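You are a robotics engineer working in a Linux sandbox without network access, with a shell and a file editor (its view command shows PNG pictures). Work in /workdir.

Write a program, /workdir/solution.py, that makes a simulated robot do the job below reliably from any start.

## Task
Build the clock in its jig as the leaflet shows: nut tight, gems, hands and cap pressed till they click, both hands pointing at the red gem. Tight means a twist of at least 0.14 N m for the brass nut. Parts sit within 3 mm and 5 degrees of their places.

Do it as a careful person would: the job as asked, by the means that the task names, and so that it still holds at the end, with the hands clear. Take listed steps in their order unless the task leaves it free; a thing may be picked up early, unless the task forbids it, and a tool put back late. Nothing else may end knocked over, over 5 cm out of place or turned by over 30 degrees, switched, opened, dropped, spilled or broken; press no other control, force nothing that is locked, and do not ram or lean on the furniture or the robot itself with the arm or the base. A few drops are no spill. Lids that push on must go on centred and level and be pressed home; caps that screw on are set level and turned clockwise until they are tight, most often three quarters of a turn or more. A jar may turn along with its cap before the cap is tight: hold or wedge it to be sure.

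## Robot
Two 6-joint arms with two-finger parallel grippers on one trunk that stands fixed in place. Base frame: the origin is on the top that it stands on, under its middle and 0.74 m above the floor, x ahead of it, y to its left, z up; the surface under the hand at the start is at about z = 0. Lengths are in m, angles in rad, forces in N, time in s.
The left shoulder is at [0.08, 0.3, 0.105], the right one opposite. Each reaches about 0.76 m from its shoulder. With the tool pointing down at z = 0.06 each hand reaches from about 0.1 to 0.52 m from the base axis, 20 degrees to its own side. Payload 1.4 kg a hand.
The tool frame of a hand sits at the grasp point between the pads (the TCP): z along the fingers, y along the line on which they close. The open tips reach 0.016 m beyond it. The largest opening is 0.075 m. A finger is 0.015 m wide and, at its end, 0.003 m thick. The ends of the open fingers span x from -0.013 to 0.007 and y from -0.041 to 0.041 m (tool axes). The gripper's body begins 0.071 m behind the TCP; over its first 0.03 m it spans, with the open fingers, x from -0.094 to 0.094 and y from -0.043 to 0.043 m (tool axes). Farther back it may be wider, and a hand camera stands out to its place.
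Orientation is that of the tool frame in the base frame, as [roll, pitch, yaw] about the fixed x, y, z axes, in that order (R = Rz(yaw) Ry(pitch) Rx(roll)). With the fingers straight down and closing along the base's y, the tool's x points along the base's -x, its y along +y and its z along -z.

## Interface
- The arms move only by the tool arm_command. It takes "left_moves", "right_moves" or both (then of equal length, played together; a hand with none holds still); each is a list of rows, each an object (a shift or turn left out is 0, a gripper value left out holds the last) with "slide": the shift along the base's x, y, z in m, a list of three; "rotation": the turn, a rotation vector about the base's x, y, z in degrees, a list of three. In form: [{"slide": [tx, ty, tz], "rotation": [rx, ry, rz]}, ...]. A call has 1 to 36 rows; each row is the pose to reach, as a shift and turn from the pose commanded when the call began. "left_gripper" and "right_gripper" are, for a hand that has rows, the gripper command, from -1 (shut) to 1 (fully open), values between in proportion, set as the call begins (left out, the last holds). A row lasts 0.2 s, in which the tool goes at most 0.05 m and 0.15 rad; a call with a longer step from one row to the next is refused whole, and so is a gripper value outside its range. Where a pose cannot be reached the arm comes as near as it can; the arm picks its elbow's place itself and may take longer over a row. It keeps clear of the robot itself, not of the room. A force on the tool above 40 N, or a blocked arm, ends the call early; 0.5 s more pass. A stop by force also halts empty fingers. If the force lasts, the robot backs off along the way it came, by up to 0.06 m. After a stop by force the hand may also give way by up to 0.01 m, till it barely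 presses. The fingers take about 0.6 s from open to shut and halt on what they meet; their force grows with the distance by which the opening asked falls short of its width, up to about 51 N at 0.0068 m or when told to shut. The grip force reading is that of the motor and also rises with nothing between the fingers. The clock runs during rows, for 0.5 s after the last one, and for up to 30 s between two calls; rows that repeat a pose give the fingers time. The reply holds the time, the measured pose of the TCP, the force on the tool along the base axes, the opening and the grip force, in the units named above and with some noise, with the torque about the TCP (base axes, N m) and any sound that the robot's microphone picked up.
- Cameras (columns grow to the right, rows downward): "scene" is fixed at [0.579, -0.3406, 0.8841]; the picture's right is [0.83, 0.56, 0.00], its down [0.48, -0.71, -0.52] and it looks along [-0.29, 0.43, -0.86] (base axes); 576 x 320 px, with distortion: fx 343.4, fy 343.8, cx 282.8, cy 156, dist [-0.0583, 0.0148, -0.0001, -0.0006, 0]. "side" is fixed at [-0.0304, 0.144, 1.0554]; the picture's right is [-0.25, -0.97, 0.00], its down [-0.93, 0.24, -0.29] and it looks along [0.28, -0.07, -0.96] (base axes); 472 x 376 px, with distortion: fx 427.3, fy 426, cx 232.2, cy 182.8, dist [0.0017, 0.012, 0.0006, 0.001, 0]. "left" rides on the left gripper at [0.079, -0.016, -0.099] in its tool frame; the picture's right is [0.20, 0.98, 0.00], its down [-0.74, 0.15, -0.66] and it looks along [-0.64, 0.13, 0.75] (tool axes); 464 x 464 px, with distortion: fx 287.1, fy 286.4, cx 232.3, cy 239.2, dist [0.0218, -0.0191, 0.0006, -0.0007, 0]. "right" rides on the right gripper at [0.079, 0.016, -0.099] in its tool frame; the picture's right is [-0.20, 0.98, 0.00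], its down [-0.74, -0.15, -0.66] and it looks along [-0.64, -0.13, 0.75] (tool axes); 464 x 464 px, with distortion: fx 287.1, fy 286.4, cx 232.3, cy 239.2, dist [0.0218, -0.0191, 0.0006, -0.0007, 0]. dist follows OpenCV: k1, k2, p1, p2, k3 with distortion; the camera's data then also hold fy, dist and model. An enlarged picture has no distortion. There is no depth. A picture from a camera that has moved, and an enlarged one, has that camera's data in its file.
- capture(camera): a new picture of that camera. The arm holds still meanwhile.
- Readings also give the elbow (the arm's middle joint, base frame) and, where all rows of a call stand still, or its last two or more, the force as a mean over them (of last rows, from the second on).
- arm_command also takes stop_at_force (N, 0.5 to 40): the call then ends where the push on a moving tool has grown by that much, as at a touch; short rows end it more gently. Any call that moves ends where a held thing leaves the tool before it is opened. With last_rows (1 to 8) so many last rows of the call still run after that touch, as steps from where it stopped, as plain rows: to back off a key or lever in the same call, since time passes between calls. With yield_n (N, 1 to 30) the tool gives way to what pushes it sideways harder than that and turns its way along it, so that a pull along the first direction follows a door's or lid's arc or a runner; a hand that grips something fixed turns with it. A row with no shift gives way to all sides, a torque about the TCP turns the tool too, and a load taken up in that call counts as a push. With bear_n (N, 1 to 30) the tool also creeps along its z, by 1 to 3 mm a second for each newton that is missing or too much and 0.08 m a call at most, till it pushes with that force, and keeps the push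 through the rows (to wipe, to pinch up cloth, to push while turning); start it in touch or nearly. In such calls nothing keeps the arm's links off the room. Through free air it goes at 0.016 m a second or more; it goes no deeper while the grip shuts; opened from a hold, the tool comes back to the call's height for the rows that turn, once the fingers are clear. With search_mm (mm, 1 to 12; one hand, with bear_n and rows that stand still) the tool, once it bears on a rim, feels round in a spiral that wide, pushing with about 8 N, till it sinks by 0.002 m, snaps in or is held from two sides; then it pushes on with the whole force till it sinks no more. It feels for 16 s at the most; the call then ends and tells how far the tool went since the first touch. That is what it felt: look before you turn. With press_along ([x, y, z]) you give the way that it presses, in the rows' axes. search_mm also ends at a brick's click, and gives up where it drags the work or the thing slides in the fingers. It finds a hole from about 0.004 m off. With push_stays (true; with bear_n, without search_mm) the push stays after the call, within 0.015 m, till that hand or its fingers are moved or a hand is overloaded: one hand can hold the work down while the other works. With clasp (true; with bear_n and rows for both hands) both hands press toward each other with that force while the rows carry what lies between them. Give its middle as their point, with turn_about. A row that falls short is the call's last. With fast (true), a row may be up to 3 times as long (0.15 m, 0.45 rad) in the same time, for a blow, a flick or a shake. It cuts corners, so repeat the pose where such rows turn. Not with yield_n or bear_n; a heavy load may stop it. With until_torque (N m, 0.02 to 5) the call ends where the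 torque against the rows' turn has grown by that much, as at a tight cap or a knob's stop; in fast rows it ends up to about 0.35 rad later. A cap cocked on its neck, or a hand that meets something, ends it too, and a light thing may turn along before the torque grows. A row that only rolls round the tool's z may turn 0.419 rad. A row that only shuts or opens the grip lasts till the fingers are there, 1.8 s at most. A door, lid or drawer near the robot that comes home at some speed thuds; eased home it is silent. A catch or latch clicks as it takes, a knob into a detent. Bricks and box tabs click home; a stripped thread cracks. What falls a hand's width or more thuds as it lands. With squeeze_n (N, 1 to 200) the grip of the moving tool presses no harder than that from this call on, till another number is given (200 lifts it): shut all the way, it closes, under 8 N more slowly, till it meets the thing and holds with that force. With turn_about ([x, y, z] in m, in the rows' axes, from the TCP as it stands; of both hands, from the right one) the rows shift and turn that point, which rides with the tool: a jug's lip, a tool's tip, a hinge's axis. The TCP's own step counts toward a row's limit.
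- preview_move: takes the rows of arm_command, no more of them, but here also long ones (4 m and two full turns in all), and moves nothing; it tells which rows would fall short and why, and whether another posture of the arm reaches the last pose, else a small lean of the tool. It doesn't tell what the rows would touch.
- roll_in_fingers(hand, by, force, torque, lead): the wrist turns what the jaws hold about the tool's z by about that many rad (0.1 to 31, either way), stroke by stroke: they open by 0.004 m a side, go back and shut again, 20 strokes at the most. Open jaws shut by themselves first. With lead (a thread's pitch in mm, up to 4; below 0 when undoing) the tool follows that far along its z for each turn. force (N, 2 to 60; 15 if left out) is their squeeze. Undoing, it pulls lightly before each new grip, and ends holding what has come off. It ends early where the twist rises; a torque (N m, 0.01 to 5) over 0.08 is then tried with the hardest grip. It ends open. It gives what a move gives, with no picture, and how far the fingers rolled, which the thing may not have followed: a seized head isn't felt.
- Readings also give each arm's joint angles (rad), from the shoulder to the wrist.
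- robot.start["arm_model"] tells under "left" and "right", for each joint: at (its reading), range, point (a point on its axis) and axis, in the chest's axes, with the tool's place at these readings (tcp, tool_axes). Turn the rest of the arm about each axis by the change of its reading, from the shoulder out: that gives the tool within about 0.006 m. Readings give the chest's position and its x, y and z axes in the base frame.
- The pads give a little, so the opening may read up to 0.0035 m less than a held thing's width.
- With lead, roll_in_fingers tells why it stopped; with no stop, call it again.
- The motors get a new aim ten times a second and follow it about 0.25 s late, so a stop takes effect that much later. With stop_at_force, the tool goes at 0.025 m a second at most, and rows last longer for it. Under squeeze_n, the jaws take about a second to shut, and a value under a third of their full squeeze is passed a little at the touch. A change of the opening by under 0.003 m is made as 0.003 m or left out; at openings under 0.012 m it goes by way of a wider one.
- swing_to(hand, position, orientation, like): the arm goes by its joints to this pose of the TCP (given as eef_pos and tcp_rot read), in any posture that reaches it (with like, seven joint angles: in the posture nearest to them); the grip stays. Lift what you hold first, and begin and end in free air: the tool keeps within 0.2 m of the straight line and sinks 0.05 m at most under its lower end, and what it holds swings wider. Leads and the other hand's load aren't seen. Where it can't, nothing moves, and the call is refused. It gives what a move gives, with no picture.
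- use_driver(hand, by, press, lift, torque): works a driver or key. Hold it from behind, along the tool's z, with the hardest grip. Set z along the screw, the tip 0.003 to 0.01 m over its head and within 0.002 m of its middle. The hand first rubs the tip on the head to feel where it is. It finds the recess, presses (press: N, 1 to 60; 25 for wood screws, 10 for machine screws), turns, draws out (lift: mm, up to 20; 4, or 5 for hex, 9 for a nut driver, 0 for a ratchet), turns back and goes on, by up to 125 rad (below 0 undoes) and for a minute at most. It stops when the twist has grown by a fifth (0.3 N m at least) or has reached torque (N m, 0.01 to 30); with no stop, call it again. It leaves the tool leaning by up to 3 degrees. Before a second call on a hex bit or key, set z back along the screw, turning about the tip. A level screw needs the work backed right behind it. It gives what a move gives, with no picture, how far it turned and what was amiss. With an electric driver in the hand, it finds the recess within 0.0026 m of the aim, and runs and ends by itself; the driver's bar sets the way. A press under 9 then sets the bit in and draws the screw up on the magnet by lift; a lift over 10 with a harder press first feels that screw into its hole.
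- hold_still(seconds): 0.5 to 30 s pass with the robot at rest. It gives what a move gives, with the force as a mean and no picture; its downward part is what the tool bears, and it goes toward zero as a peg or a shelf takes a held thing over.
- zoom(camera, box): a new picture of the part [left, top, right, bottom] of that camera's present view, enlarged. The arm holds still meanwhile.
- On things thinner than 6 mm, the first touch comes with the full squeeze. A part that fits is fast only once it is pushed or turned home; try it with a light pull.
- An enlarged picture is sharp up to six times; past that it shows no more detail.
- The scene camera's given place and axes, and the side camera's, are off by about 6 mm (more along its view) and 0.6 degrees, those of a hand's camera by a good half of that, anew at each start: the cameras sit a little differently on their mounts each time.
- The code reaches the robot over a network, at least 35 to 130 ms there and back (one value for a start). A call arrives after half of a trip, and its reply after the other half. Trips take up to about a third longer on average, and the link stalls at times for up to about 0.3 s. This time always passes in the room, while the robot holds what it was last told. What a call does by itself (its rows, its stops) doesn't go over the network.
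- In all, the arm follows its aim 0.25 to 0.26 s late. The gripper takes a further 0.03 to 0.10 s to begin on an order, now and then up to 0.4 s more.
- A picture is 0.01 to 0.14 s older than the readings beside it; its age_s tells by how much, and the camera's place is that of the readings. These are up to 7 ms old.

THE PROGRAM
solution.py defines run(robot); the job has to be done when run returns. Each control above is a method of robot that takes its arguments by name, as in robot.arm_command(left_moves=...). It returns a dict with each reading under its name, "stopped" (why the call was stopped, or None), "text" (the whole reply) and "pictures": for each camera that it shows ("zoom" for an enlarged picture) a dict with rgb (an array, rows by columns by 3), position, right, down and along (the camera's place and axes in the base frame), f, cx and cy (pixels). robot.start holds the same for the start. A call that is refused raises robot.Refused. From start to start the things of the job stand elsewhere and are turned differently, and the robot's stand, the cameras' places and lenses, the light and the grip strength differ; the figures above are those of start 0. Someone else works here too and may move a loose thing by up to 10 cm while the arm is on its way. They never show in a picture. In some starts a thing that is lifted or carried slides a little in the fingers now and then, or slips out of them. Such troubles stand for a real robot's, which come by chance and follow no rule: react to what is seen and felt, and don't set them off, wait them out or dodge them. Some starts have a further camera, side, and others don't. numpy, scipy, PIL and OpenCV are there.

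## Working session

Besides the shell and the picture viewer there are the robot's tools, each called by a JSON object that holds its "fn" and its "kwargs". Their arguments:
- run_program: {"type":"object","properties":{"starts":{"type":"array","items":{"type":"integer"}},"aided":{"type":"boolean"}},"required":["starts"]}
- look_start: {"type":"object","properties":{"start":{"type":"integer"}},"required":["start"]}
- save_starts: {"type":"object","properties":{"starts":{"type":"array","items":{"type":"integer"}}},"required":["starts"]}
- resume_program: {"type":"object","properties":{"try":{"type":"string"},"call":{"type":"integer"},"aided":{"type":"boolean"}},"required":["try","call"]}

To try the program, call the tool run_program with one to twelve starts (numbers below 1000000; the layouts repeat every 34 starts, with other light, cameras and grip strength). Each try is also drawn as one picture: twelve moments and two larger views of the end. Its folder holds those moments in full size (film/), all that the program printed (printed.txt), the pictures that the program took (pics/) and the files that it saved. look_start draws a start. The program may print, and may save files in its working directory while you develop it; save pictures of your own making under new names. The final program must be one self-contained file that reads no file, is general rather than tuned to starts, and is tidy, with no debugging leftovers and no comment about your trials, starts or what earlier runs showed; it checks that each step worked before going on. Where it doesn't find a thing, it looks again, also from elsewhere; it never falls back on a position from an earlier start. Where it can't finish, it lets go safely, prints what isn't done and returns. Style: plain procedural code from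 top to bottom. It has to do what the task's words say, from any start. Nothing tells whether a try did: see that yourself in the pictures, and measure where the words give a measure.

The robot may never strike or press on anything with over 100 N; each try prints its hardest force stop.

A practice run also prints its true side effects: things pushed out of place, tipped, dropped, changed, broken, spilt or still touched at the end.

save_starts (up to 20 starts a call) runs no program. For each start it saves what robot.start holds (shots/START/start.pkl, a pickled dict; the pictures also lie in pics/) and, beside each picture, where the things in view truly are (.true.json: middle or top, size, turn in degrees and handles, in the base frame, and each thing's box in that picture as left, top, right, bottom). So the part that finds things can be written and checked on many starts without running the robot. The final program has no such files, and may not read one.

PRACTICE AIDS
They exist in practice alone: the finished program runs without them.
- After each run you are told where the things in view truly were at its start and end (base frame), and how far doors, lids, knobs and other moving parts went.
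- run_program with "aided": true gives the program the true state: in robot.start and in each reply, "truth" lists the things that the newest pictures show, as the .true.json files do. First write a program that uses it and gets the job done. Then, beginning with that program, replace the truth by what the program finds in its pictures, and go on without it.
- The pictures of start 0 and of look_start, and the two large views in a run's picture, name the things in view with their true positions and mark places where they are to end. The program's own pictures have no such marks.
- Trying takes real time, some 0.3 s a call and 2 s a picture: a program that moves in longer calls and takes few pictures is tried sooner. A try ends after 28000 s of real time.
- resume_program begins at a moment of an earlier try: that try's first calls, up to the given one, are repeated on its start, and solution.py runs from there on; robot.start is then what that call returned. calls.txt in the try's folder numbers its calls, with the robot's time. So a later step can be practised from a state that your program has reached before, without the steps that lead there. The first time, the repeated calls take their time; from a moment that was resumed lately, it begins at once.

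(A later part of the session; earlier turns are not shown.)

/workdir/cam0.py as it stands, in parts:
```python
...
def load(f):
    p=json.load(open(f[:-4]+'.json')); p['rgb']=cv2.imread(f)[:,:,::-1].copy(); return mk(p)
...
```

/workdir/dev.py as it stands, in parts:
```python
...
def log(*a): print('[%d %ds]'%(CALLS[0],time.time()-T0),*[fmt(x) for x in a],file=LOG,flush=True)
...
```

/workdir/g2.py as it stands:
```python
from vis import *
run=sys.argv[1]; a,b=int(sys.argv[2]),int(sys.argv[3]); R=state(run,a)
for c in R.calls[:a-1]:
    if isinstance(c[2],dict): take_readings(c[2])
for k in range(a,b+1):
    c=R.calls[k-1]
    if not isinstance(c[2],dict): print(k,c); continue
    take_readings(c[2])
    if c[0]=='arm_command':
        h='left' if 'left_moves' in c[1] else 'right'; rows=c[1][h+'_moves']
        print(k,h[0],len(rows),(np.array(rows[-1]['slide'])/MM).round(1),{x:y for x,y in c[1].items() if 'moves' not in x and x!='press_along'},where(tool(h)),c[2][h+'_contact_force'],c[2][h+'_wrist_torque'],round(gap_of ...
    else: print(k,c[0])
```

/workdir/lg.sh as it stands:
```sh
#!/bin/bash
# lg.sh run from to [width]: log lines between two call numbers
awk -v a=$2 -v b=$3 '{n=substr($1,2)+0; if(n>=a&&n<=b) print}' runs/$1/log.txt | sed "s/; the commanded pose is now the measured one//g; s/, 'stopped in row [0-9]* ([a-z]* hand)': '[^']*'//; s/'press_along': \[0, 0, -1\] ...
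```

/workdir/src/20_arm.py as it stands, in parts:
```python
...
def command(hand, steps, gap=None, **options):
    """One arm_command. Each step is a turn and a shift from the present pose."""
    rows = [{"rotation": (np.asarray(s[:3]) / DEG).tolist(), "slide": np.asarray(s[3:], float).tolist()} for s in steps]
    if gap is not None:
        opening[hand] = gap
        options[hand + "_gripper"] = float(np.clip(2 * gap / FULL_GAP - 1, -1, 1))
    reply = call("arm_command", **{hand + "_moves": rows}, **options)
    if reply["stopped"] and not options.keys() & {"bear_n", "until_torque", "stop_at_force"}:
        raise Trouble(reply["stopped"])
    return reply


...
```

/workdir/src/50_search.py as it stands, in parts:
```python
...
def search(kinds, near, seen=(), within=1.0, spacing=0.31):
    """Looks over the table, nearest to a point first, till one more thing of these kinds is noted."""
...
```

{"fn": "run_program", "kwargs": {"starts": [15,30,8,10,17,28,31,32,12,4,7,29], "aided": true}}

```text
start 15: the program ran to its end; ended at 1774 s after 1488 calls; force stops 1, the hardest at 963 N; side effects: none; picture: runs/032_start15/film.png
truly, at the start (base frame, m): clock movement middle [0.234, 0.5, 0.027], turned -128.0 degrees; rubber washer middle [0.424, 0.136, 0.02], turned -86.0 degrees; clock dial middle [0.417, 0.601, 0.032], turned -101.0 degrees; steel washer middle [0.427, 0.086, 0.019], turned -86.0 degrees; brass nut middle [0.43, 0.036, 0.022], turned -86.0 degrees; hour hand middle [0.485, 0.127, 0.022], turned -176.0 degrees; minute hand middle [0.492, 0.018, 0.022], turned -176.0 degrees; centre cap middle [0.379, 0.027, 0.006], turned -99.0 degrees; green gem middle [0.292, 0.115, 0.017], turned -90.0 degrees; pink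 gem middle [0.332, 0.075, 0.017], turned -90.0 degrees; blue gem middle [0.163, 0.241, 0.008], turned 172.0 degrees; green gem middle [0.283, -0.068, 0.008], turned 108.0 degrees; pink gem middle [0.203, -0.064, 0.008], turned -86.0 degrees; blue gem middle [0.332, 0.115, 0.017], turned -90.0 degrees; green gem middle [0.164, 0.028, 0.009], turned 80.0 degrees; pink gem middle [0.143, 0.289, 0.009], turned -112.0 degrees
truly, at the end (base frame, m): clock movement middle [0.234, 0.5, 0.027], turned -128.0 degrees; rubber washer middle [0.424, 0.136, 0.02], turned -86.0 degrees; clock dial middle [0.417, 0.601, 0.032], turned -101.0 degrees; steel washer middle [0.427, 0.086, 0.019], turned -86.0 degrees; brass nut middle [0.43, 0.036, 0.022], turned -86.0 degrees; hour hand middle [0.485, 0.127, 0.022], turned -176.0 degrees; minute hand middle [0.492, 0.018, 0.022], turned -176.0 degrees; centre cap middle [0.379, 0.027, 0.006], turned -99.0 degrees; green gem middle [0.359, 0.213, 0.008], turned -24.0 degrees; pink gem middle [0.139, -0.588, 0.008], turned 91.0 degrees; blue gem middle [0.163, 0.241, 0.008], turned 172.0 degrees; green gem middle [0.135, 0.02, 0.009], turned 13.0 degrees; pink gem middle [0.183, -0.013, 0.009], turned -139.0 degrees; blue gem middle [0.167, 0.084, 0.009], turned -56.0 degrees; pink gem middle [0.143, 0.289, 0.009], turned -112.0 degrees; blue gem middle [0.183, 0.139, 0.009], turned 174.0 degrees
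things 21

start 30: the program ran to its end; ended at 799 s after 752 calls; force stops 1, the hardest at 239 N; side effects: clock gem on the floor; picture: runs/032_start30/film.png
truly, at the start (base frame, m): clock movement middle [0.198, 0.387, 0.027], turned 8.0 degrees; rubber washer middle [0.424, 0.061, 0.02], turned -88.0 degrees; clock dial middle [0.431, 0.457, 0.032], turned -89.0 degrees; steel washer middle [0.425, 0.011, 0.019], turned -88.0 degrees; brass nut middle [0.427, -0.039, 0.022], turned -88.0 degrees; hour hand middle [0.484, 0.05, 0.022], turned -178.0 degrees; minute hand middle [0.488, -0.06, 0.022], turned -178.0 degrees; centre cap middle [0.398, -0.146, 0.006], turned 174.0 degrees; green gem middle [0.292, 0.015, 0.017], turned -90.0 degrees; pink gem middle [0.332, -0.025, 0.017], turned -90.0 degrees; blue gem middle [0.24, 0.098, 0.008], turned -55.0 degrees; green gem middle [0.175, -0.021, 0.008], turned 149.0 degrees; pink gem middle [0.116, -0.001, 0.008], turned 113.0 degrees; blue gem middle [0.332, 0.015, 0.017], turned -90.0 degrees; green gem middle [0.368, -0.092, 0.009], turned 153.0 degrees; pink gem middle [0.109, 0.2, 0.009], turned 90.0 degrees
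truly, at the end (base frame, m): clock movement middle [0.198, 0.387, 0.027], turned 8.0 degrees; rubber washer middle [0.424, 0.061, 0.02], turned -88.0 degrees; clock dial middle [0.431, 0.457, 0.032], turned -89.0 degrees; steel washer middle [0.425, 0.011, 0.019], turned -88.0 degrees; brass nut middle [0.427, -0.039, 0.022], turned -88.0 degrees; hour hand middle [0.484, 0.05, 0.022], turned -178.0 degrees; minute hand middle [0.488, -0.06, 0.022], turned -178.0 degrees; centre cap middle [0.398, -0.146, 0.006], turned 174.0 degrees; green gem middle [0.173, 0.175, 0.008], turned 135.0 degrees; pink gem middle [0.335, -0.027, 0.017], turned -90.0 degrees; blue gem middle [0.268, 0.108, 0.008], turned 27.0 degrees; green gem middle [0.206, -0.021, -0.009], turned 43.0 degrees; pink gem middle [0.148, 0.037, 0.008], turned 140.0 degrees; blue gem middle [-0.402, -0.699, -0.732], turned 37.0 degrees; green gem middle [0.368, -0.092, 0.009], turned 153.0 degrees; pink gem middle [0.109, 0.2, 0.009], turned 90.0 degrees
things 22

start 8: the program ran to its end; ended at 824 s after 790 calls; force stops 2, the hardest at 441 N; side effects: none; picture: runs/032_start8/film.png
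truly, at the start (base frame, m): clock movement middle [0.16, 0.477, 0.027], turned -88.0 degrees; rubber washer middle [0.406, 0.171, 0.02], turned -94.0 degrees; clock dial middle [0.422, 0.575, 0.032], turned -90.0 degrees; steel washer middle [0.402, 0.121, 0.019], turned -94.0 degrees; brass nut middle [0.398, 0.071, 0.022], turned -94.0 degrees; hour hand middle [0.465, 0.154, 0.022], turned 176.0 degrees; minute hand middle [0.456, 0.044, 0.022], turned 176.0 degrees; centre cap middle [0.352, -0.077, 0.006], turned 125.0 degrees; green gem middle [0.179, 0.137, 0.008], turned -25.0 degrees; pink gem middle [0.332, 0.075, 0.017], turned -90.0 degrees; blue gem middle [0.158, 0.223, 0.008], turned -83.0 degrees; green gem middle [0.114, 0.088, 0.008], turned 16.0 degrees; pink gem middle [0.252, 0.035, 0.017], turned -90.0 degrees; blue gem middle [0.332, 0.115, 0.017], turned -90.0 degrees; green gem middle [0.199, -0.004, 0.009], turned 82.0 degrees; pink gem middle [0.197, 0.291, 0.009], turned 104.0 degrees
truly, at the end (base frame, m): clock movement middle [0.16, 0.477, 0.027], turned -88.0 degrees; rubber washer middle [0.406, 0.171, 0.02], turned -94.0 degrees; clock dial middle [0.422, 0.575, 0.032], turned -90.0 degrees; steel washer middle [0.402, 0.121, 0.019], turned -94.0 degrees; brass nut middle [0.398, 0.071, 0.022], turned -94.0 degrees; hour hand middle [0.465, 0.154, 0.022], turned 176.0 degrees; minute hand middle [0.456, 0.044, 0.022], turned 176.0 degrees; centre cap middle [0.377, -0.103, 0.006], turned 45.0 degrees; green gem middle [0.179, 0.137, 0.008], turned -25.0 degrees; pink gem middle [0.179, 0.063, 0.008], turned 22.0 degrees; blue gem middle [0.158, 0.223, 0.008], turned -83.0 degrees; pink gem middle [0.009, 0.154, 0.009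], turned -18.0 degrees; blue gem middle [0.425, -0.037, 0.008], turned 88.0 degrees; green gem middle [0.294, 0.186, 0.008], turned 24.0 degrees; pink gem middle [0.197, 0.291, 0.009], turned 104.0 degrees; blue gem middle [0.146, 0.002, 0.009], turned 171.0 degrees
things 20

start 10: the program ran to its end; ended at 1395 s after 1242 calls; force stops 0; side effects: none; picture: runs/032_start10/film.png
truly, at the start (base frame, m): clock movement middle [0.166, 0.488, 0.027], turned 120.0 degrees; rubber washer middle [0.422, 0.165, 0.02], turned -90.0 degrees; clock dial middle [0.387, 0.599, 0.032], turned -101.0 degrees; steel washer middle [0.422, 0.115, 0.019], turned -90.0 degrees; brass nut middle [0.422, 0.065, 0.022], turned -90.0 degrees; hour hand middle [0.482, 0.152, 0.022], turned 180.0 degrees; minute hand middle [0.482, 0.042, 0.022], turned -180.0 degrees; centre cap middle [0.438, -0.054, 0.006], turned 88.0 degrees; green gem middle [0.204, 0.158, 0.008], turned -155.0 degrees; pink gem middle [0.372, 0.087, 0.008], turned -35.0 degrees; blue gem middle [0.252, 0.155, 0.017], turned -90.0 degrees; green gem middle [0.367, -0.018, 0.008], turned 81.0 degrees; pink gem middle [0.206, -0.002, 0.009], turned 62.0 degrees; blue gem middle [0.332, 0.115, 0.017], turned -90.0 degrees; green gem middle [0.096, 0.04, 0.009], turned 59.0 degrees; pink gem middle [0.189, 0.298, 0.009], turned 90.0 degrees
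truly, at the end (base frame, m): clock movement middle [0.166, 0.488, 0.027], turned 120.0 degrees; rubber washer middle [0.422, 0.165, 0.02], turned -90.0 degrees; clock dial middle [0.387, 0.599, 0.032], turned -101.0 degrees; steel washer middle [0.422, 0.115, 0.019], turned -90.0 degrees; brass nut middle [0.422, 0.065, 0.022], turned -90.0 degrees; hour hand middle [0.482, 0.152, 0.022], turned 180.0 degrees; minute hand middle [0.482, 0.042, 0.022], turned -180.0 degrees; centre cap middle [0.438, -0.054, 0.006], turned 88.0 degrees; green gem middle [0.196, 0.022, -0.009], turned 18.0 degrees; pink gem middle [0.372, 0.087, 0.008], turned -35.0 degrees; blue gem middle [0.252, 0.155, 0.017], turned -90.0 degrees; green gem middle [0.372, -0.024, 0.008], turned 23.0 degrees; pink gem middle [0.29, 0.188, 0.008], turned -92.0 degrees; blue gem middle [0.332, 0.115, 0.017], turned -90.0 degrees; green gem middle [0.176, 0.058, 0.008], turned 168.0 degrees; pink gem middle [0.189, 0.298, 0.009], turned 90.0 degrees
things 22

start 17: the program crashed; ended at 1432 s after 1262 calls; force stops 1, the hardest at 690 N; side effects: none; picture: runs/032_start17/film.png
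truly, at the start (base frame, m): clock movement middle [0.196, 0.402, 0.027], turned 128.0 degrees; rubber washer middle [0.422, 0.165, 0.02], turned -90.0 degrees; clock dial middle [0.344, 0.59, 0.032], turned -118.0 degrees; steel washer middle [0.422, 0.115, 0.019], turned -90.0 degrees; brass nut middle [0.422, 0.065, 0.022], turned -90.0 degrees; hour hand middle [0.482, 0.152, 0.022], turned 180.0 degrees; minute hand middle [0.482, 0.042, 0.022], turned -180.0 degrees; centre cap middle [0.37, 0.015, 0.006], turned 105.0 degrees; green gem middle [0.292, 0.115, 0.017], turned -90.0 degrees; pink gem middle [0.332, 0.075, 0.017], turned -90.0 degrees; blue gem middle [0.206, 0.24, 0.008], turned -57.0 degrees; green gem middle [0.186, 0.005, 0.008], turned 3.0 degrees; pink gem middle [0.121, 0.183, 0.008], turned 102.0 degrees; blue gem middle [0.332, 0.115, 0.017], turned -90.0 degrees; green gem middle [0.111, 0.091, 0.009], turned 77.0 degrees; pink gem middle [0.178, 0.121, 0.009], turned -36.0 degrees
truly, at the end (base frame, m): clock movement middle [0.174, 0.479, 0.027], turned 122.0 degrees; rubber washer middle [0.422, 0.165, 0.02], turned -90.0 degrees; clock dial middle [0.344, 0.59, 0.032], turned -118.0 degrees; steel washer middle [0.422, 0.115, 0.019], turned -90.0 degrees; brass nut middle [0.422, 0.065, 0.022], turned -90.0 degrees; hour hand middle [0.482, 0.152, 0.022], turned 180.0 degrees; minute hand middle [0.482, 0.042, 0.022], turned -180.0 degrees; centre cap middle [0.37, 0.015, 0.006], turned 105.0 degrees; green gem middle [0.21, -0.343, 0.008], turned 8.0 degrees; pink gem middle [0.169, -0.44, 0.008], turned -112.0 degrees; blue gem middle [0.159, -0.022, 0.008], turned 28.0 degrees; green gem middle [0.189, -0.268, 0.009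], turned 4.0 degrees; pink gem middle [0.121, 0.183, 0.008], turned 102.0 degrees; blue gem middle [0.422, -0.098, 0.008], turned 156.0 degrees; green gem middle [0.151, -0.301, 0.008], turned 134.0 degrees; pink gem middle [0.695, -0.13, 0.008], turned -178.0 degrees
things 21
Traceback (most recent call last):
  File "solution.py", line 2219, in run
    current=min(loose(*GEMS),key=lambda t:np.linalg.norm(t.T[:3,3]-[.22,0,0])+.1*len(t.tried))
ValueError: min() iterable argument is empty

start 28: the program ran to its end; ended at 1149 s after 1002 calls; force stops 1, the hardest at 636 N; side effects: clock gem on the floor; picture: runs/032_start28/film.png
truly, at the start (base frame, m): clock movement middle [0.168, 0.13, 0.027], turned 62.0 degrees; rubber washer middle [0.422, 0.015, 0.02], turned -90.0 degrees; clock dial middle [0.386, 0.418, 0.032], turned -58.0 degrees; steel washer middle [0.422, -0.035, 0.019], turned -90.0 degrees; brass nut middle [0.422, -0.085, 0.022], turned -90.0 degrees; hour hand middle [0.482, 0.002, 0.022], turned 180.0 degrees; minute hand middle [0.482, -0.108, 0.022], turned -180.0 degrees; centre cap middle [0.408, -0.213, 0.006], turned -7.0 degrees; green gem middle [0.285, -0.034, 0.017], turned -89.0 degrees; pink gem middle [0.326, -0.074, 0.017], turned -89.0 degrees; blue gem middle [0.256, 0.06, 0.008], turned -133.0 degrees; green gem middle [0.183, -0.059, 0.008], turned -16.0 degrees; pink gem middle [0.201, -0.069, 0.009], turned -72.0 degrees; blue gem middle [0.325, -0.034, 0.017], turned -89.0 degrees; green gem middle [0.135, -0.089, 0.009], turned -170.0 degrees; pink gem middle [0.302, 0.067, 0.009], turned 56.0 degrees
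truly, at the end (base frame, m): clock movement middle [0.168, 0.13, 0.027], turned 62.0 degrees; rubber washer middle [0.422, 0.015, 0.02], turned -90.0 degrees; clock dial middle [0.386, 0.418, 0.032], turned -58.0 degrees; steel washer middle [0.422, -0.035, 0.019], turned -90.0 degrees; brass nut middle [0.422, -0.085, 0.022], turned -90.0 degrees; hour hand middle [0.482, 0.002, 0.022], turned 180.0 degrees; minute hand middle [0.482, -0.108, 0.022], turned -180.0 degrees; centre cap middle [0.408, -0.213, 0.006], turned -7.0 degrees; green gem middle [0.286, -0.035, 0.017], turned -88.0 degrees; pink gem middle [0.275, -0.023, 0.02], turned -41.0 degrees; blue gem middle [0.211, 0.063, 0.009], turned -63.0 degrees; green gem middle [0.109, 0.336, 0.009], turned 137.0 degrees; pink gem middle [0.18, -0.287, 0.009], turned -130.0 degrees; blue gem middle [-0.805, 1.704, -0.732], turned -122.0 degrees; green gem middle [0.167, -0.007, 0.008], turned -142.0 degrees; pink gem middle [0.304, 0.046, -0.009], turned -79.0 degrees
things 23

start 31: the program ran to its end; ended at 1138 s after 956 calls; force stops 0; side effects: none; picture: runs/032_start31/film.png
truly, at the start (base frame, m): clock movement middle [0.195, 0.36, 0.027], turned 67.0 degrees; rubber washer middle [0.423, -0.004, 0.02], turned -92.0 degrees; clock dial middle [0.365, 0.394, 0.032], turned -102.0 degrees; steel washer middle [0.422, -0.054, 0.019], turned -92.0 degrees; brass nut middle [0.42, -0.104, 0.022], turned -92.0 degrees; hour hand middle [0.483, -0.019, 0.022], turned 178.0 degrees; minute hand middle [0.48, -0.129, 0.022], turned 178.0 degrees; centre cap middle [0.44, -0.142, 0.014], turned -13.0 degrees; green gem middle [0.292, -0.035, 0.017], turned -90.0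 degrees; pink gem middle [0.332, -0.075, 0.017], turned -90.0 degrees; blue gem middle [0.17, 0.057, 0.008], turned -48.0 degrees; green gem middle [0.265, -0.196, 0.008], turned 44.0 degrees; pink gem middle [0.093, 0.026, 0.008], turned -111.0 degrees; blue gem middle [0.332, -0.035, 0.017], turned -90.0 degrees; green gem middle [0.252, -0.075, 0.017], turned -90.0 degrees; pink gem middle [0.309, 0.072, 0.008], turned 180.0 degrees
truly, at the end (base frame, m): clock movement middle [0.195, 0.36, 0.027], turned 67.0 degrees; rubber washer middle [0.423, -0.004, 0.02], turned -92.0 degrees; clock dial middle [0.365, 0.394, 0.032], turned -102.0 degrees; steel washer middle [0.422, -0.054, 0.019], turned -92.0 degrees; brass nut middle [0.42, -0.104, 0.022], turned -92.0 degrees; hour hand middle [0.483, -0.019, 0.022], turned 178.0 degrees; minute hand middle [0.48, -0.129, 0.022], turned 178.0 degrees; centre cap middle [0.44, -0.142, 0.014], turned -13.0 degrees; green gem middle [0.043, -0.595, 0.008], turned -16.0 degrees; pink gem middle [0.211, 0.016, 0.008], turned -92.0 degrees; blue gem middle [0.317, 0.041, 0.008], turned 121.0 degrees; green gem middle [0.191, 0.065, 0.009], turned 109.0 degrees; pink gem middle [0.225, 0.003, 0.008], turned -69.0 degrees; blue gem middle [0.22, 0.087, 0.009], turned -33.0 degrees; green gem middle [0.232, 0.242, 0.008], turned 172.0 degrees; pink gem middle [0.317, 0.077, 0.008], turned 27.0 degrees
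things 22

start 32: the program ran to its end; ended at 869 s after 865 calls; force stops 1, the hardest at 40 N; side effects: none; picture: runs/032_start32/film.png
truly, at the start (base frame, m): clock movement middle [0.174, 0.529, 0.027], turned 62.0 degrees; rubber washer middle [0.426, 0.189, 0.02], turned -92.0 degrees; clock dial middle [0.394, 0.61, 0.032], turned -75.0 degrees; steel washer middle [0.424, 0.139, 0.019], turned -92.0 degrees; brass nut middle [0.423, 0.089, 0.022], turned -92.0 degrees; hour hand middle [0.485, 0.175, 0.022], turned 178.0 degrees; minute hand middle [0.482, 0.065, 0.022], turned 178.0 degrees; green gem middle [0.119, 0.11, 0.008], turned -72.0 degrees; pink gem middle [0.347, 0.054, 0.017], turned -97.0 degrees; blue gem middle [0.21, 0.224, 0.008], turned 128.0 degrees; green gem middle [0.163, 0.066, 0.008], turned -69.0 degrees; blue gem middle [0.352, 0.094, 0.017], turned -97.0 degrees; green gem middle [0.191, 0.024, 0.009], turned -39.0 degrees; pink gem middle [0.202, 0.265, 0.009], turned 151.0 degrees; blue gem middle [0.342, 0.015, 0.017], turned -97.0 degrees; green gem middle [0.25, 0.199, 0.009], turned 81.0 degrees
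truly, at the end (base frame, m): 
things 23

start 12: the program ran to its end; ended at 899 s after 829 calls; force stops 0; side effects: clock gem on the floor; picture: runs/032_start12/film.png
truly, at the start (base frame, m): clock movement middle [0.128, 0.066, 0.027], turned 148.0 degrees; rubber washer middle [0.424, -0.036, 0.02], turned -89.0 degrees; clock dial middle [0.402, 0.365, 0.032], turned -108.0 degrees; steel washer middle [0.424, -0.086, 0.019], turned -89.0 degrees; brass nut middle [0.425, -0.136, 0.022], turned -89.0 degrees; hour hand middle [0.484, -0.047, 0.022], turned -179.0 degrees; minute hand middle [0.485, -0.157, 0.022], turned -179.0 degrees; centre cap middle [0.457, -0.197, 0.014], turned -23.0 degrees; green gem middle [0.292, -0.085, 0.017], turned -90.0 degrees; pink gem middle [0.371, 0.004, 0.008], turned 63.0 degrees; blue gem middle [0.199, 0.029, 0.008], turned -143.0 degrees; green gem middle [0.123, -0.14, 0.008], turned 180.0 degrees; pink gem middle [0.341, -0.262, 0.009], turned 71.0 degrees; blue gem middle [0.332, -0.085, 0.017], turned -90.0 degrees; green gem middle [0.252, -0.125, 0.017], turned -90.0 degrees; pink gem middle [0.301, 0.001, 0.009], turned 100.0 degrees
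truly, at the end (base frame, m): clock movement middle [0.125, 0.064, 0.027], turned 148.0 degrees; rubber washer middle [0.424, -0.036, 0.02], turned -89.0 degrees; clock dial middle [0.402, 0.365, 0.032], turned -108.0 degrees; steel washer middle [0.424, -0.086, 0.019], turned -89.0 degrees; brass nut middle [0.425, -0.136, 0.022], turned -89.0 degrees; hour hand middle [0.484, -0.047, 0.022], turned -179.0 degrees; minute hand middle [0.485, -0.157, 0.022], turned -179.0 degrees; centre cap middle [0.457, -0.197, 0.014], turned -23.0 degrees; green gem middle [0.218, -0.075, -0.009], turned 78.0 degrees; blue gem middle [0.716, 1.926, -0.732], turned 161.0 degrees; green gem middle [0.123, -0.14, 0.008], turned 180.0 degrees; pink gem middle [0.341, -0.262, 0.009], turned 71.0 degrees; blue gem middle [0.139, -0.019, 0.009], turned 40.0 degrees; green gem middle [0.076, -0.117, 0.009], turned 75.0 degrees; pink gem middle [0.215, -0.13, 0.008], turned -151.0 degrees; blue gem middle [0.367, -0.103, 0.009], turned 10.0 degrees
things 23

start 4: the program ran to its end; ended at 1318 s after 1078 calls; force stops 2, the hardest at 715 N; side effects: clock gem on the floor; picture: runs/032_start4/film.png
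truly, at the start (base frame, m): clock movement middle [0.233, 0.482, 0.027], turned -136.0 degrees; rubber washer middle [0.422, 0.065, 0.02], turned -90.0 degrees; clock dial middle [0.422, 0.475, 0.032], turned -90.0 degrees; steel washer middle [0.422, 0.015, 0.019], turned -90.0 degrees; brass nut middle [0.422, -0.035, 0.022], turned -90.0 degrees; hour hand middle [0.482, 0.052, 0.022], turned 180.0 degrees; minute hand middle [0.482, -0.058, 0.022], turned -180.0 degrees; centre cap middle [0.409, -0.172, 0.006], turned 13.0 degrees; green gem middle [0.292, 0.015, 0.017], turned -90.0 degrees; pink gem middle [0.332, -0.025, 0.017], turned -90.0 degrees; blue gem middle [0.211, 0.143, 0.008], turned 106.0 degrees; green gem middle [0.14, 0.006, 0.008], turned 132.0 degrees; pink gem middle [0.116, -0.1, 0.008], turned 98.0 degrees; blue gem middle [0.469, 0.165, 0.009], turned 163.0 degrees; green gem middle [0.252, -0.025, 0.017], turned -90.0 degrees; pink gem middle [0.292, 0.055, 0.017], turned -90.0 degrees
truly, at the end (base frame, m): 
things 23

start 7: the program ran to its end; ended at 1394 s after 1158 calls; force stops 1, the hardest at 502 N; side effects: clock gem on the floor; picture: runs/032_start7/film.png
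truly, at the start (base frame, m): clock movement middle [0.173, 0.398, 0.027], turned -7.0 degrees; rubber washer middle [0.422, 0.065, 0.02], turned -90.0 degrees; clock dial middle [0.383, 0.499, 0.032], turned -72.0 degrees; steel washer middle [0.422, 0.015, 0.019], turned -90.0 degrees; brass nut middle [0.422, -0.035, 0.022], turned -90.0 degrees; hour hand middle [0.482, 0.052, 0.022], turned 180.0 degrees; minute hand middle [0.482, -0.058, 0.022], turned -180.0 degrees; centre cap middle [0.427, -0.158, 0.006], turned 104.0 degrees; green gem middle [0.292, 0.015, 0.017], turned -90.0 degrees; pink gem middle [0.332, -0.025, 0.017], turned -90.0 degrees; blue gem middle [0.061, 0.102, 0.008], turned 131.0 degrees; green gem middle [0.17, -0.109, 0.008], turned -82.0 degrees; pink gem middle [0.239, -0.132, 0.008], turned -134.0 degrees; blue gem middle [0.332, 0.015, 0.017], turned -90.0 degrees; green gem middle [0.252, -0.025, 0.017], turned -90.0 degrees; pink gem middle [0.292, 0.055, 0.017], turned -90.0 degrees
truly, at the end (base frame, m): clock movement middle [0.173, 0.398, 0.027], turned -7.0 degrees; rubber washer middle [0.422, 0.065, 0.02], turned -90.0 degrees; clock dial middle [0.383, 0.499, 0.032], turned -72.0 degrees; steel washer middle [0.422, 0.015, 0.019], turned -90.0 degrees; brass nut middle [0.422, -0.035, 0.022], turned -90.0 degrees; hour hand middle [0.482, 0.052, 0.022], turned 180.0 degrees; minute hand middle [0.482, -0.058, 0.022], turned -180.0 degrees; centre cap middle [0.427, -0.158, 0.006], turned 104.0 degrees; green gem middle [0.221, 0.006, 0.008], turned -158.0 degrees; pink gem middle [0.176, 0.093, 0.008], turned -142.0 degrees; blue gem middle [0.061, 0.102, 0.008], turned 131.0 degrees; green gem middle [0.132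, -0.052, -0.009], turned -155.0 degrees; pink gem middle [0.19, 0.017, 0.009], turned -104.0 degrees; blue gem middle [0.185, 0.075, 0.008], turned -152.0 degrees; green gem middle [0.027, -0.679, 0.008], turned 159.0 degrees; pink gem middle [0.08, -0.554, -0.732], turned 179.0 degrees
things 21

start 29: the program ran to its end; ended at 1109 s after 924 calls; force stops 2, the hardest at 491 N; side effects: clock gem on the floor; clock gem on the floor; picture: runs/032_start29/film.png
truly, at the start (base frame, m): clock movement middle [0.186, 0.48, 0.027], turned -32.0 degrees; rubber washer middle [0.411, 0.007, 0.02], turned -87.0 degrees; clock dial middle [0.428, 0.482, 0.032], turned -92.0 degrees; steel washer middle [0.414, -0.043, 0.019], turned -87.0 degrees; brass nut middle [0.417, -0.093, 0.022], turned -87.0 degrees; hour hand middle [0.471, -0.002, 0.022], turned -177.0 degrees; minute hand middle [0.478, -0.112, 0.022], turned -177.0 degrees; centre cap middle [0.439, -0.145, 0.014], turned 5.0 degrees; green gem middle [0.298, 0.036, 0.017], turned -90.0 degrees; pink gem middle [0.338, -0.004, 0.017], turned -90.0 degrees; blue gem middle [0.067, 0.166, 0.008], turned 20.0 degrees; green gem middle [0.224, -0.099, 0.008], turned 29.0 degrees; pink gem middle [0.159, -0.053, 0.008], turned 39.0 degrees; blue gem middle [0.338, 0.036, 0.017], turned -90.0 degrees; green gem middle [0.17, 0.04, 0.009], turned 67.0 degrees; pink gem middle [0.298, 0.076, 0.017], turned -90.0 degrees
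truly, at the end (base frame, m): clock movement middle [0.186, 0.48, 0.027], turned -32.0 degrees; rubber washer middle [0.411, 0.007, 0.02], turned -87.0 degrees; clock dial middle [0.428, 0.482, 0.032], turned -92.0 degrees; steel washer middle [0.414, -0.043, 0.019], turned -87.0 degrees; brass nut middle [0.417, -0.093, 0.022], turned -87.0 degrees; hour hand middle [0.471, -0.002, 0.022], turned -177.0 degrees; minute hand middle [0.478, -0.112, 0.022], turned -177.0 degrees; centre cap middle [0.439, -0.145, 0.014], turned 5.0 degrees; green gem middle [0.192, 0.138, 0.009], turned -157.0 degrees; pink gem middle [0.14, 0.032, 0.008], turned 30.0 degrees; blue gem middle [0.067, 0.166, 0.008], turned 20.0 degrees; green gem middle [0.191, 0.019, 0.009], turned -148.0 degrees; pink gem middle [-1.002, 0.653, -0.732], turned -62.0 degrees; blue gem middle [0.149, 0.011, 0.009], turned -41.0 degrees; green gem middle [0.205, 0.149, 0.009], turned 100.0 degrees; pink gem middle [0.173, 0.026, 0.008], turned -152.0 degrees
things 22
```

```bash
cd /workdir; cat > r1.py <<'E'
import re,glob,collections,numpy as np
rows=[]
for f in sorted(glob.glob('runs/032_*/log.txt')):
    for l in open(f):
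        m=re.search(r'\[(\d+) .*RESULT (\w) (\w+) lean (\S+) rel (\S+) at \((.*?)\) F \[(.*?)\] (\w+) \((.*?)\) truth (.*)',l)
        if m:
            a=[float(x.lstrip('yt')) for x in m[6].split()]; b=[float(x.lstrip('yt')) for x in m[9].split()]; t=eval(m[10])
            d=np.hypot(t['centre'][0]*1000-a[0],t['centre'][1]*1000-a[1]) if t else 999
            rows.append((f[5:-8],int(m[1]),m[2],m[3],float(m[4]),float(m[5]),a[4],a[2],m[8],b[4],round(d),t and t['centre'][2]))
print(len(rows))
for M in 'ABCD':
    for lo,hi in ((0,16),(16,25),(25,35),(35,44),(44,90)):
        k=[r for r in rows if r[2]==M and lo<=r[6]<hi]
        print(M,lo,hi,'n',len(k),'lost',sum(r[8]=='LOST' for r in k),'ends',sorted(round(r[9]) for r in k if r[8]=='OK'))
import pickle; pickle.dump(rows,open('r1.pkl','wb'))
E
python3 r1.py; grep -H "TROUBLE" runs/032_*/log.txt | sed 's/runs.032_//; s/.log.txt//' | cut -c1-170 | head -30
```

```text
325
A 0 16 n 6 lost 3 ends [1, 1, 17]
A 16 25 n 8 lost 3 ends [0, 0, 1, 1, 1]
A 25 35 n 17 lost 2 ends [0, 18, 19, 29, 30, 30, 30, 31, 31, 31, 31, 31, 31, 31, 92]
A 35 44 n 10 lost 4 ends [1, 1, 2, 19, 31, 130]
A 44 90 n 19 lost 2 ends [1, 17, 87, 87, 87, 88, 88, 89, 89, 90, 90, 90, 90, 116, 117, 119, 119]
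B 0 16 n 9 lost 3 ends [0, 1, 1, 8, 117, 135]
B 16 25 n 13 lost 3 ends [0, 0, 0, 0, 1, 1, 1, 2, 16, 31]
B 25 35 n 16 lost 2 ends [1, 1, 1, 28, 29, 30, 30, 31, 31, 31, 31, 31, 32, 89]
B 35 44 n 7 lost 0 ends [1, 2, 4, 6, 12, 90, 136]
B 44 90 n 32 lost 2 ends [86, 86, 87, 87, 87, 87, 88, 88, 88, 88, 88, 88, 88, 88, 89, 90, 90, 90, 90, 90, 117, 117, 117, 119, 119, 121, 131, 138, 139, 178]
C 0 16 n 11 lost 2 ends [0, 1, 1, 1, 1, 2, 88, 89, 93]
C 16 25 n 8 lost 0 ends [0, 0, 1, 1, 2, 88, 118, 130]
C 25 35 n 13 lost 3 ends [1, 1, 1, 1, 2, 2, 3, 13, 16, 73]
C 35 44 n 13 lost 7 ends [2, 11, 12, 18, 87, 92]
C 44 90 n 31 lost 8 ends [87, 87, 87, 87, 87, 87, 88, 88, 89, 89, 89, 114, 120, 120, 121, 121, 127, 129, 131, 137, 137, 142, 180]
D 0 16 n 13 lost 3 ends [0, 1, 1, 1, 1, 1, 1, 2, 2, 2]
D 16 25 n 5 lost 4 ends [6]
D 25 35 n 15 lost 1 ends [2, 29, 29, 29, 30, 30, 30, 31, 31, 31, 32, 32, 32, 137]
D 35 44 n 13 lost 4 ends [1, 1, 1, 16, 17, 22, 25, 30, 91]
D 44 90 n 26 lost 2 ends [1, 86, 87, 87, 87, 88, 88, 88, 88, 89, 89, 89, 89, 89, 89, 90, 90, 90, 90, 119, 121, 134, 134, 146]
start10:[290 717s] TROUBLE Trouble('something is in the way of the left hand')
start12:[120 470s] TROUBLE Trouble('something is in the way of the right hand')
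start12:[161 532s] TROUBLE Trouble('the left hand does not get to its aim')
start12:[179 556s] TROUBLE Trouble('something is in the way of the left hand')
start12:[214 613s] TROUBLE Trouble('something is in the way of the right hand')
start15:[118 481s] TROUBLE Trouble('stopped in row 2 (right hand): the force on the tool passed its limit at 963 N (the readings are from after the stop); the commanded p
start15:[978 1522s] TROUBLE Trouble('something is in the way of the left hand')
start17:[167 563s] TROUBLE Trouble('something is in the way of the left hand')
start17:[560 1262s] TROUBLE Trouble('stopped in row 3 (right hand): the force on the tool passed its limit at 690 N (the readings are from after the stop); the commanded 
start17:[929 1647s] TROUBLE Trouble('the left hand does not get to its aim')
start28:[271 884s] TROUBLE Trouble('stopped in row 2 (right hand): the force on the tool passed its limit at 636 N (the readings are from after the stop); the commanded p
start29:[298 819s] TROUBLE Trouble('stopped in row 2 (left hand): the force on the tool passed its limit at 491 N (the readings are from after the stop); the commanded po
start29:[527 1248s] TROUBLE Trouble('stopped in row 2 (left hand): the force on the tool passed its limit at 386 N (the readings are from after the stop); the commanded p
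start30:[204 589s] TROUBLE Trouble('something is in the way of the left hand')
start30:[283 734s] TROUBLE Trouble('the left hand does not get to its aim')
start30:[389 1030s] TROUBLE Trouble('stopped in row 1 (left hand): the force on the tool passed its limit at 239 N (the readings are from after the stop); the commanded p
start31:[394 1164s] TROUBLE Trouble('the right hand does not get to its aim')
start32:[288 814s] TROUBLE Trouble('stopped in row 3 (left hand): the force on the tool passed its limit at 40 N (the readings are from after the stop); the commanded pos
start32:[331 901s] TROUBLE Trouble('something is in the way of the left hand')
start32:[410 1060s] TROUBLE Trouble('something is in the way of the right hand')
start32:[515 1293s] TROUBLE Trouble('the left hand does not get to its aim')
start32:[532 1328s] TROUBLE Trouble('something is in the way of the left hand')
start4:[431 840s] TROUBLE Trouble('stopped in row 1 (right hand): the force on the tool passed its limit at 715 N (the readings are from after the stop); the commanded po
start4:[517 1027s] TROUBLE Trouble('something is in the way of the left hand')
start4:[745 1547s] TROUBLE Trouble('stopped in row 3 (right hand): the force on the tool passed its limit at 220 N (the readings are from after the stop); the commanded p
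start7:[643 1292s] TROUBLE Trouble('stopped in row 5 (left hand): the force on the tool passed its limit at 502 N (the readings are from after the stop); the commanded po
start8:[187 598s] TROUBLE Trouble('stopped in row 1 (left hand): the force on the tool passed its limit at 441 N (the readings are from after the stop); the commanded pos
start8:[241 673s] TROUBLE Trouble('stopped in row 6 (left hand): the held thing left the tool; the commanded pose is now the measured one')
start8:[429 1025s] TROUBLE Trouble('stopped in row 5 (left hand): the force on the tool passed its limit at 339 N (the readings are from after the stop); the commanded po
start8:[457 1064s] TROUBLE Trouble('the right hand does not get to its aim')
```

```bash
cd /workdir && for x in 15:118 17:560 28:271 29:298 29:527 30:389 4:431 4:745 7:643 8:187 8:429 32:288; do s=${x%:*}; n=${x#*:}; echo "== $x"; python3 g2.py 032_start$s $((n-2)) $n | cut -c1-150 | sed "s/'squeeze_n'/sq/; s/_gripper//; s/33333333*//"; ./lg.sh 032_start$s $((n-8)) $n 130 | grep "plan\|in hand" | tail -1; done
```

```text
== 15:118
116 r 5 [ -0.9  -0.4 -21.7] {} (136.3 9.4 22.2 y-104.1 t149.8) [0.1, -0.4, 0.1] [-0.05, -0.02, -0.01] 14.6  
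117 r 3 [ 1.3  1.  -1.2] {} (136.7 10.1 20.2 y-104.3 t149.8) [0.8, 0.3, 0.9] [-0.02, 0.01, 0.0] 14.4  
118 r 3 [0. 0. 0.] {sq: 2, 'right': -1.0} (143.7 44.8 102.9 y-103.9 t135.6) [0.0, 0.3, -0.7] [-0.05, 0.0, 0.01] 15.5 thud stopped in 
[115 475s] in hand blue gem q 0.55 s 0.21 r[-0.6,-0.3,-0.0] s[-0.2,0.0,0.2] [-2.7,0.1,15.6]
== 17:560
558 r 3 [-2.7 -0.7  0.2] {} (140.8 19.4 30.3 y-44.7 t167.3) [-0.3, 2.2, -0.3] [-0.03, 0.01, 0.0] 30.6  
559 r 3 [-0.   0.2 -9.6] {} (140.6 18.9 22.0 y-44.8 t167.6) [0.4, 0.0, 0.8] [0.0, -0.05, 0.01] 30.6  
560 r 3 [ 0.3  0.6 -1.2] {} (136.7 28.6 74.6 y-44.8 t168.3) [0.0, -0.6, 1.5] [0.1, 0.04, -0.01] 30.6 thud stopped in row 3 (right hand): the force on 
[552 1251s] plan blue gem (139.7 20.4 8.0 y-79.4 t87.1) right (140.4 19.7 20.3 y-44.5 t167.1) lean -100.0 direct False -0.14 gap 3
== 28:271
269 r 4 [  1.6   2.4 -16. ] {} (163.1 -25.5 28.7 y-79.8 t150.0) [0.3, 0.1, 0.8] [-0.02, 0.0, 0.0] 14.6  
270 r 3 [-2.3  1.  -1. ] {} (161.2 -23.9 27.5 y-79.1 t149.8) [0.4, -0.4, 1.3] [-0.06, 0.02, 0.01] 14.6  
271 r 3 [0. 0. 0.] {sq: 200, 'right': -0.26} (179.7 0.7 66.4 y-74.3 t142.6) [0.2, -0.2, -0.6] [-0.02, -0.02, -0.03] 24
[268 878s] in hand blue gem q 0.63 s 0.67 r[-0.0,0.2,0.4] s[-0.2,-0.0,0.2] [2.4,0.0,13.8]
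== 29:298
296 l 3 [0. 0. 0.] {sq: 2, 'left': -1.0} (138.5 21.5 21.8 y106.3 t179.5) [0.1, 3.1, 1.3] [0.01, -0.05, -0.04] 15.1  
297 l 3 [0. 0. 0.] {sq: 1, 'left': -1.0} (138.1 21.5 21.9 y106.1 t179.7) [0.0, 0.7, 1.3] [-0.03, -0.02, -0.06] 15.5  
298 l 3 [0. 0. 0.] {sq: 1, 'left': -0.26} (133.5 19.8 51.7 y106.4 t177.7) [1.2, -0.4, -1.7] [-0.01, -0.05, -0.01] 25.6
[294 813s] in hand pink gem q 0.79 s 0.54 r[0.3,-0.0,0.2] s[0.4,-0.1,-0.5] [0.5,0.1,13.4]
== 29:527
525 zoom
526 l 5 [ -1.1  -0.2 -22.2] {} (175.5 22.6 21.1 y143.5 t149.8) [-0.2, -0.1, 1.1] [0.04, 0.04, -0.02] 14.8  
527 l 3 [0. 0. 0.] {sq: 2, 'left': -1.0} (177.4 20.5 22.5 y143.6 t149.0) [-0.1, -0.6, 0.3] [-0.06, -0.02, 0.01] 15.5  stopped in row 
[525 1244s] in hand gem q 0.93 s 0.61 r[-0.1,-0.8,-0.1] s[0.5,-0.1,-0.6] [0.7,0.1,10.9]
== 30:389
387 l 3 [ 2.9 -4.4 -1.4] {} (190.6 59.6 23.4 y118.1 t169.9) [0.1, -0.6, 1.4] [0.01, -0.01, 0.01] 14.4  
388 l 6 [0. 0. 0.] {'bear_n': 2} (190.2 59.0 21.1 y118.1 t169.7) [0.3, -0.4, 0.4] [0.04, 0.02, 0.02] 14.4  
389 l 3 [0. 0. 0.] {sq: 200, 'left': -0.26} (197.8 54.3 26.5 y117.2 t168.1) [0.9, 1.9, -0.9] [-0.02, -0.03, 0.02] 25.3
[385 1021s] in hand blue gem q 0.67 s 0.58 r[-0.0,0.3,-0.0] s[-0.1,0.0,0.3] [3.1,0.1,14.8]
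== 4:431
429 zoom
430 r 5 [  1.7   1.6 -23.6] {} (179.5 -30.2 21.7 y-144.1 t174.9) [-1.1, -2.1, -0.5] [0.02, 0.03, 0.03] 14.6  
431 r 3 [0. 0. 0.] {sq: 200, 'right': -0.26} (193.7 8.3 89.4 y-145.4 t161.7) [0.3, -0.2, -0.9] [-0.01, 0.01, -0.02] 24
[429 836s] in hand green gem q 0.65 s 0.49 r[-0.0,-0.1,-0.2] s[-0.0,-0.0,-0.0] [-0.1,-0.1,12.8]
== 4:745
743 zoom
744 r 5 [ -0.5  -1.8 -22.9] {} (177.3 -28.8 23.1 y-53.6 t149.5) [0.9, 0.3, 0.4] [-0.03, 0.03, 0.03] 14.6  
745 r 3 [-0.8  3.6 -2. ] {} (189.4 -41.2 46.3 y-51.5 t141.4) [-0.2, -0.8, -1.2] [0.06, 0.01, 0.0] 15.1  stopped in row 3 (right hand): the force on th
[743 1541s] in hand blue gem q 0.87 s 0.79 r[-0.2,-0.2,0.1] s[-0.1,-0.0,0.1] [-0.5,0.0,12.9]
== 7:643
641 l 15 [-10.5  49.9   3.6] {} (168.5 -10.5 41.8 y107.8 t150.8) [0.9, -1.5, 0.0] [0.03, 0.01, -0.01] 14.6  
642 zoom
643 l 5 [ -0.3  -3.  -23. ] {} (162.6 -27.2 47.2 y109.5 t144.8) [0.1, -0.4, -0.2] [0.07, -0.03, -0.01] 11.8 thud stopped in row 5 (left hand): the for
[642 1289s] in hand red gem q 0.61 s 0.37 r[-0.4,-4.3,-0.3] s[-0.5,0.1,0.0] [-1.3,0.1,13.0]
== 8:187
185 l 3 [ 2.4 -3.2 -2.3] {} (146.2 20.5 22.0 y166.4 t149.0) [-1.2, 1.5, 3.4] [0.03, -0.1, -0.01] 14.8  
186 l 3 [ 2.3 -2.9 -2.1] {} (148.8 15.3 20.0 y165.6 t149.9) [0.0, 0.5, -0.1] [0.0, 0.01, 0.01] 14.8  
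187 l 3 [0. 0. 0.] {sq: 200, 'left': -0.26} (133.7 23.2 62.9 y169.6 t141.9) [-0.2, 1.1, -1.2] [-0.02, -0.09, -0.05] 25
[183 590s] in hand green gem q 0.84 s 0.81 r[-0.1,-0.2,0.1] s[0.1,-0.0,-0.1] [2.1,0.1,14.0]
== 8:429
427 l 9 [-54.3  51.5   2. ] {} (140.1 25.1 40.9 y106.8 t151.0) [0.9, -1.8, 1.1] [0.05, -0.01, 0.02] 16.0  
428 zoom
429 l 5 [ -2.6  -3.7 -21.6] {} (145.0 16.1 34.2 y105.3 t147.6) [0.5, -0.9, -1.3] [-0.03, 0.04, -0.01] 15.6  stopped in row 5 (left hand): the force on
[428 1022s] in hand red gem q 0.86 s 0.76 r[-2.3,5.9,-1.8] s[1.0,-0.2,-1.7] [2.8,0.5,8.0]
== 32:288
286 zoom
287 l 5 [  1.6  -0.9 -24.2] {} (186.2 65.0 20.5 y118.7 t149.8) [0.4, 0.2, 0.4] [0.02, 0.01, -0.01] 14.6  
288 l 3 [ 0.7  0.5 -1.9] {} (186.7 64.2 19.1 y118.3 t149.9) [-0.7, -0.7, -0.5] [-0.04, -0.06, 0.0] 14.9  stopped in row 3 (left hand): the force on th
[286 809s] in hand pink gem q 0.47 s -0.18 r[-0.1,-0.5,0.2] s[0.3,-0.0,-0.5] [-0.1,0.0,11.4]
```

```bash
cd /workdir && python3 - <<'E'
import pickle
rows=pickle.load(open('r1.pkl','rb'))
print('run call M hand lean rel tilt z -> d truthz')
for r in sorted(rows,key=lambda r:r[6]):
    if r[8]=='LOST': print(r[0][9:],r[1],r[2],r[3][0],int(r[4]),round(r[5]),round(r[6]),r[7],'->',r[10],r[11],end=' | ')
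E
```

```text
run call M hand lean rel tilt z -> d truthz
8 141 A l -5 13 8 5.3 -> 6 0.006 | 28 143 B r 10 -18 8 4.0 -> 8 0.006 | 17 340 C r 20 -30 10 9.2 -> 175 0.008 | 17 155 D l -10 0 10 2.5 -> 999 None | 17 194 B l 10 -21 10 4.4 -> 999 None | 28 408 B r 20 -30 11 4.5 -> 6 0.008 | 30 372 A l 0 11 11 5.5 -> 48 0.008 | 31 101 A l 0 -11 12 4.2 -> 7 0.006 | 31 213 D l 0 -11 13 4.3 -> 48 0.008 | 32 127 C l 0 10 13 9.3 -> 37 -0.009 | 28 73 D r -5 20 15 2.9 -> 81 0.008 | 28 209 D l -10 -8 18 4.5 -> 48 -0.009 | 29 331 B r 0 -18 18 3.3 -> 8 0.006 | 12 425 B l 0 20 20 4.7 -> 51 -0.009 | 30 153 A l 10 -29 20 5.3 -> 3 0.006 | 31 122 A r 0 20 20 5.3 -> 87 0.008 | 31 191 A l 10 -30 20 4.0 -> 51 -0.009 | 32 257 D l 20 1 21 4.5 -> 9 0.005 | 7 186 D r 0 -21 21 3.1 -> 10 0.005 | 10 97 D l 0 -20 22 5.8 -> 7 0.006 | 29 193 B r 20 3 23 4.2 -> 76 0.008 | 31 543 B r 0 -29 29 6.1 -> 38 0.009 | 12 301 A r 10 19 29 5.3 -> 2 0.006 | 29 168 D l -30 0 30 8.7 -> 11 0.007 | 8 170 C l 30 0 30 10.2 -> 45 0.008 | 10 269 B r -20 -9 30 5.6 -> 34 0.009 | 32 88 C l 0 -30 30 10.7 -> 9 0.006 | 4 474 A l 30 1 31 5.1 -> 999 None | 17 90 C l 30 4 34 10.4 -> 79 0.009 | 15 388 C l -30 70 40 11.9 -> 59 0.009 | 29 438 D l -20 -19 40 6.8 -> 999 None | 4 631 C r -30 -10 40 9.9 -> 999 None | 7 609 C l -30 -10 40 10.4 -> 7 0.004 | 28 581 C r -30 -8 40 10.1 -> 10 -0.009 | 12 489 A l -30 -10 41 7.1 -> 9 0.007 | 29 215 C l -30 -10 41 11.5 -> 13 0.009 | 4 502 A l -30 -10 41 6.9 -> 999 None | 32 69 D l 20 21 41 4.7 -> 9 0.005 | 30 174 C l -30 -11 41 11.0 -> 65 0.008 | 31 165 A l -20 -20 41 6.8 -> 7 0.007 | 31 75 D r -30 -11 42 4.8 -> 86 0.017 | 17 111 A l -30 -12 42 4.9 -> 999 None | 32 311 C l -30 -12 42 12.0 -> 7 0.008 | 17 71 D l -30 -11 42 4.2 -> 2 0.006 | 31 258 C l -25 -20 45 10.8 -> 7 0.007 | 31 419 D r -25 -20 46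 5.5 -> 45 0.008 | 15 73 B r -30 -19 50 7.7 -> 3 0.006 | 8 72 B l -30 -20 51 7.4 -> 5 0.004 | 4 611 A l -20 -30 51 7.1 -> 999 None | 8 96 D r 20 37 57 6.8 -> 69 0.008 | 15 1072 C l 30 -95 65 12.1 -> 54 0.009 | 4 364 C r -30 101 71 12.7 -> 54 0.008 | 29 414 C r -30 104 73 13.7 -> 999 None | 32 502 C r -30 104 74 13.4 -> 11 0.009 | 10 203 C r -30 104 74 13.0 -> 49 0.009 | 7 408 C l -30 113 83 12.9 -> 24 0.008 | 28 541 A l -30 118 88 10.1 -> 57 0.008 | 10 427 C l -30 118 88 14.0 -> 59 0.008 | 17 272 B l 30 -120 90 8.9 -> 999 None | 17 474 C r 30 -120 91 13.9 -> 172 0.008 | 28 183 A r 30 -178 147 15.1 -> 8 -0.009 | 
```

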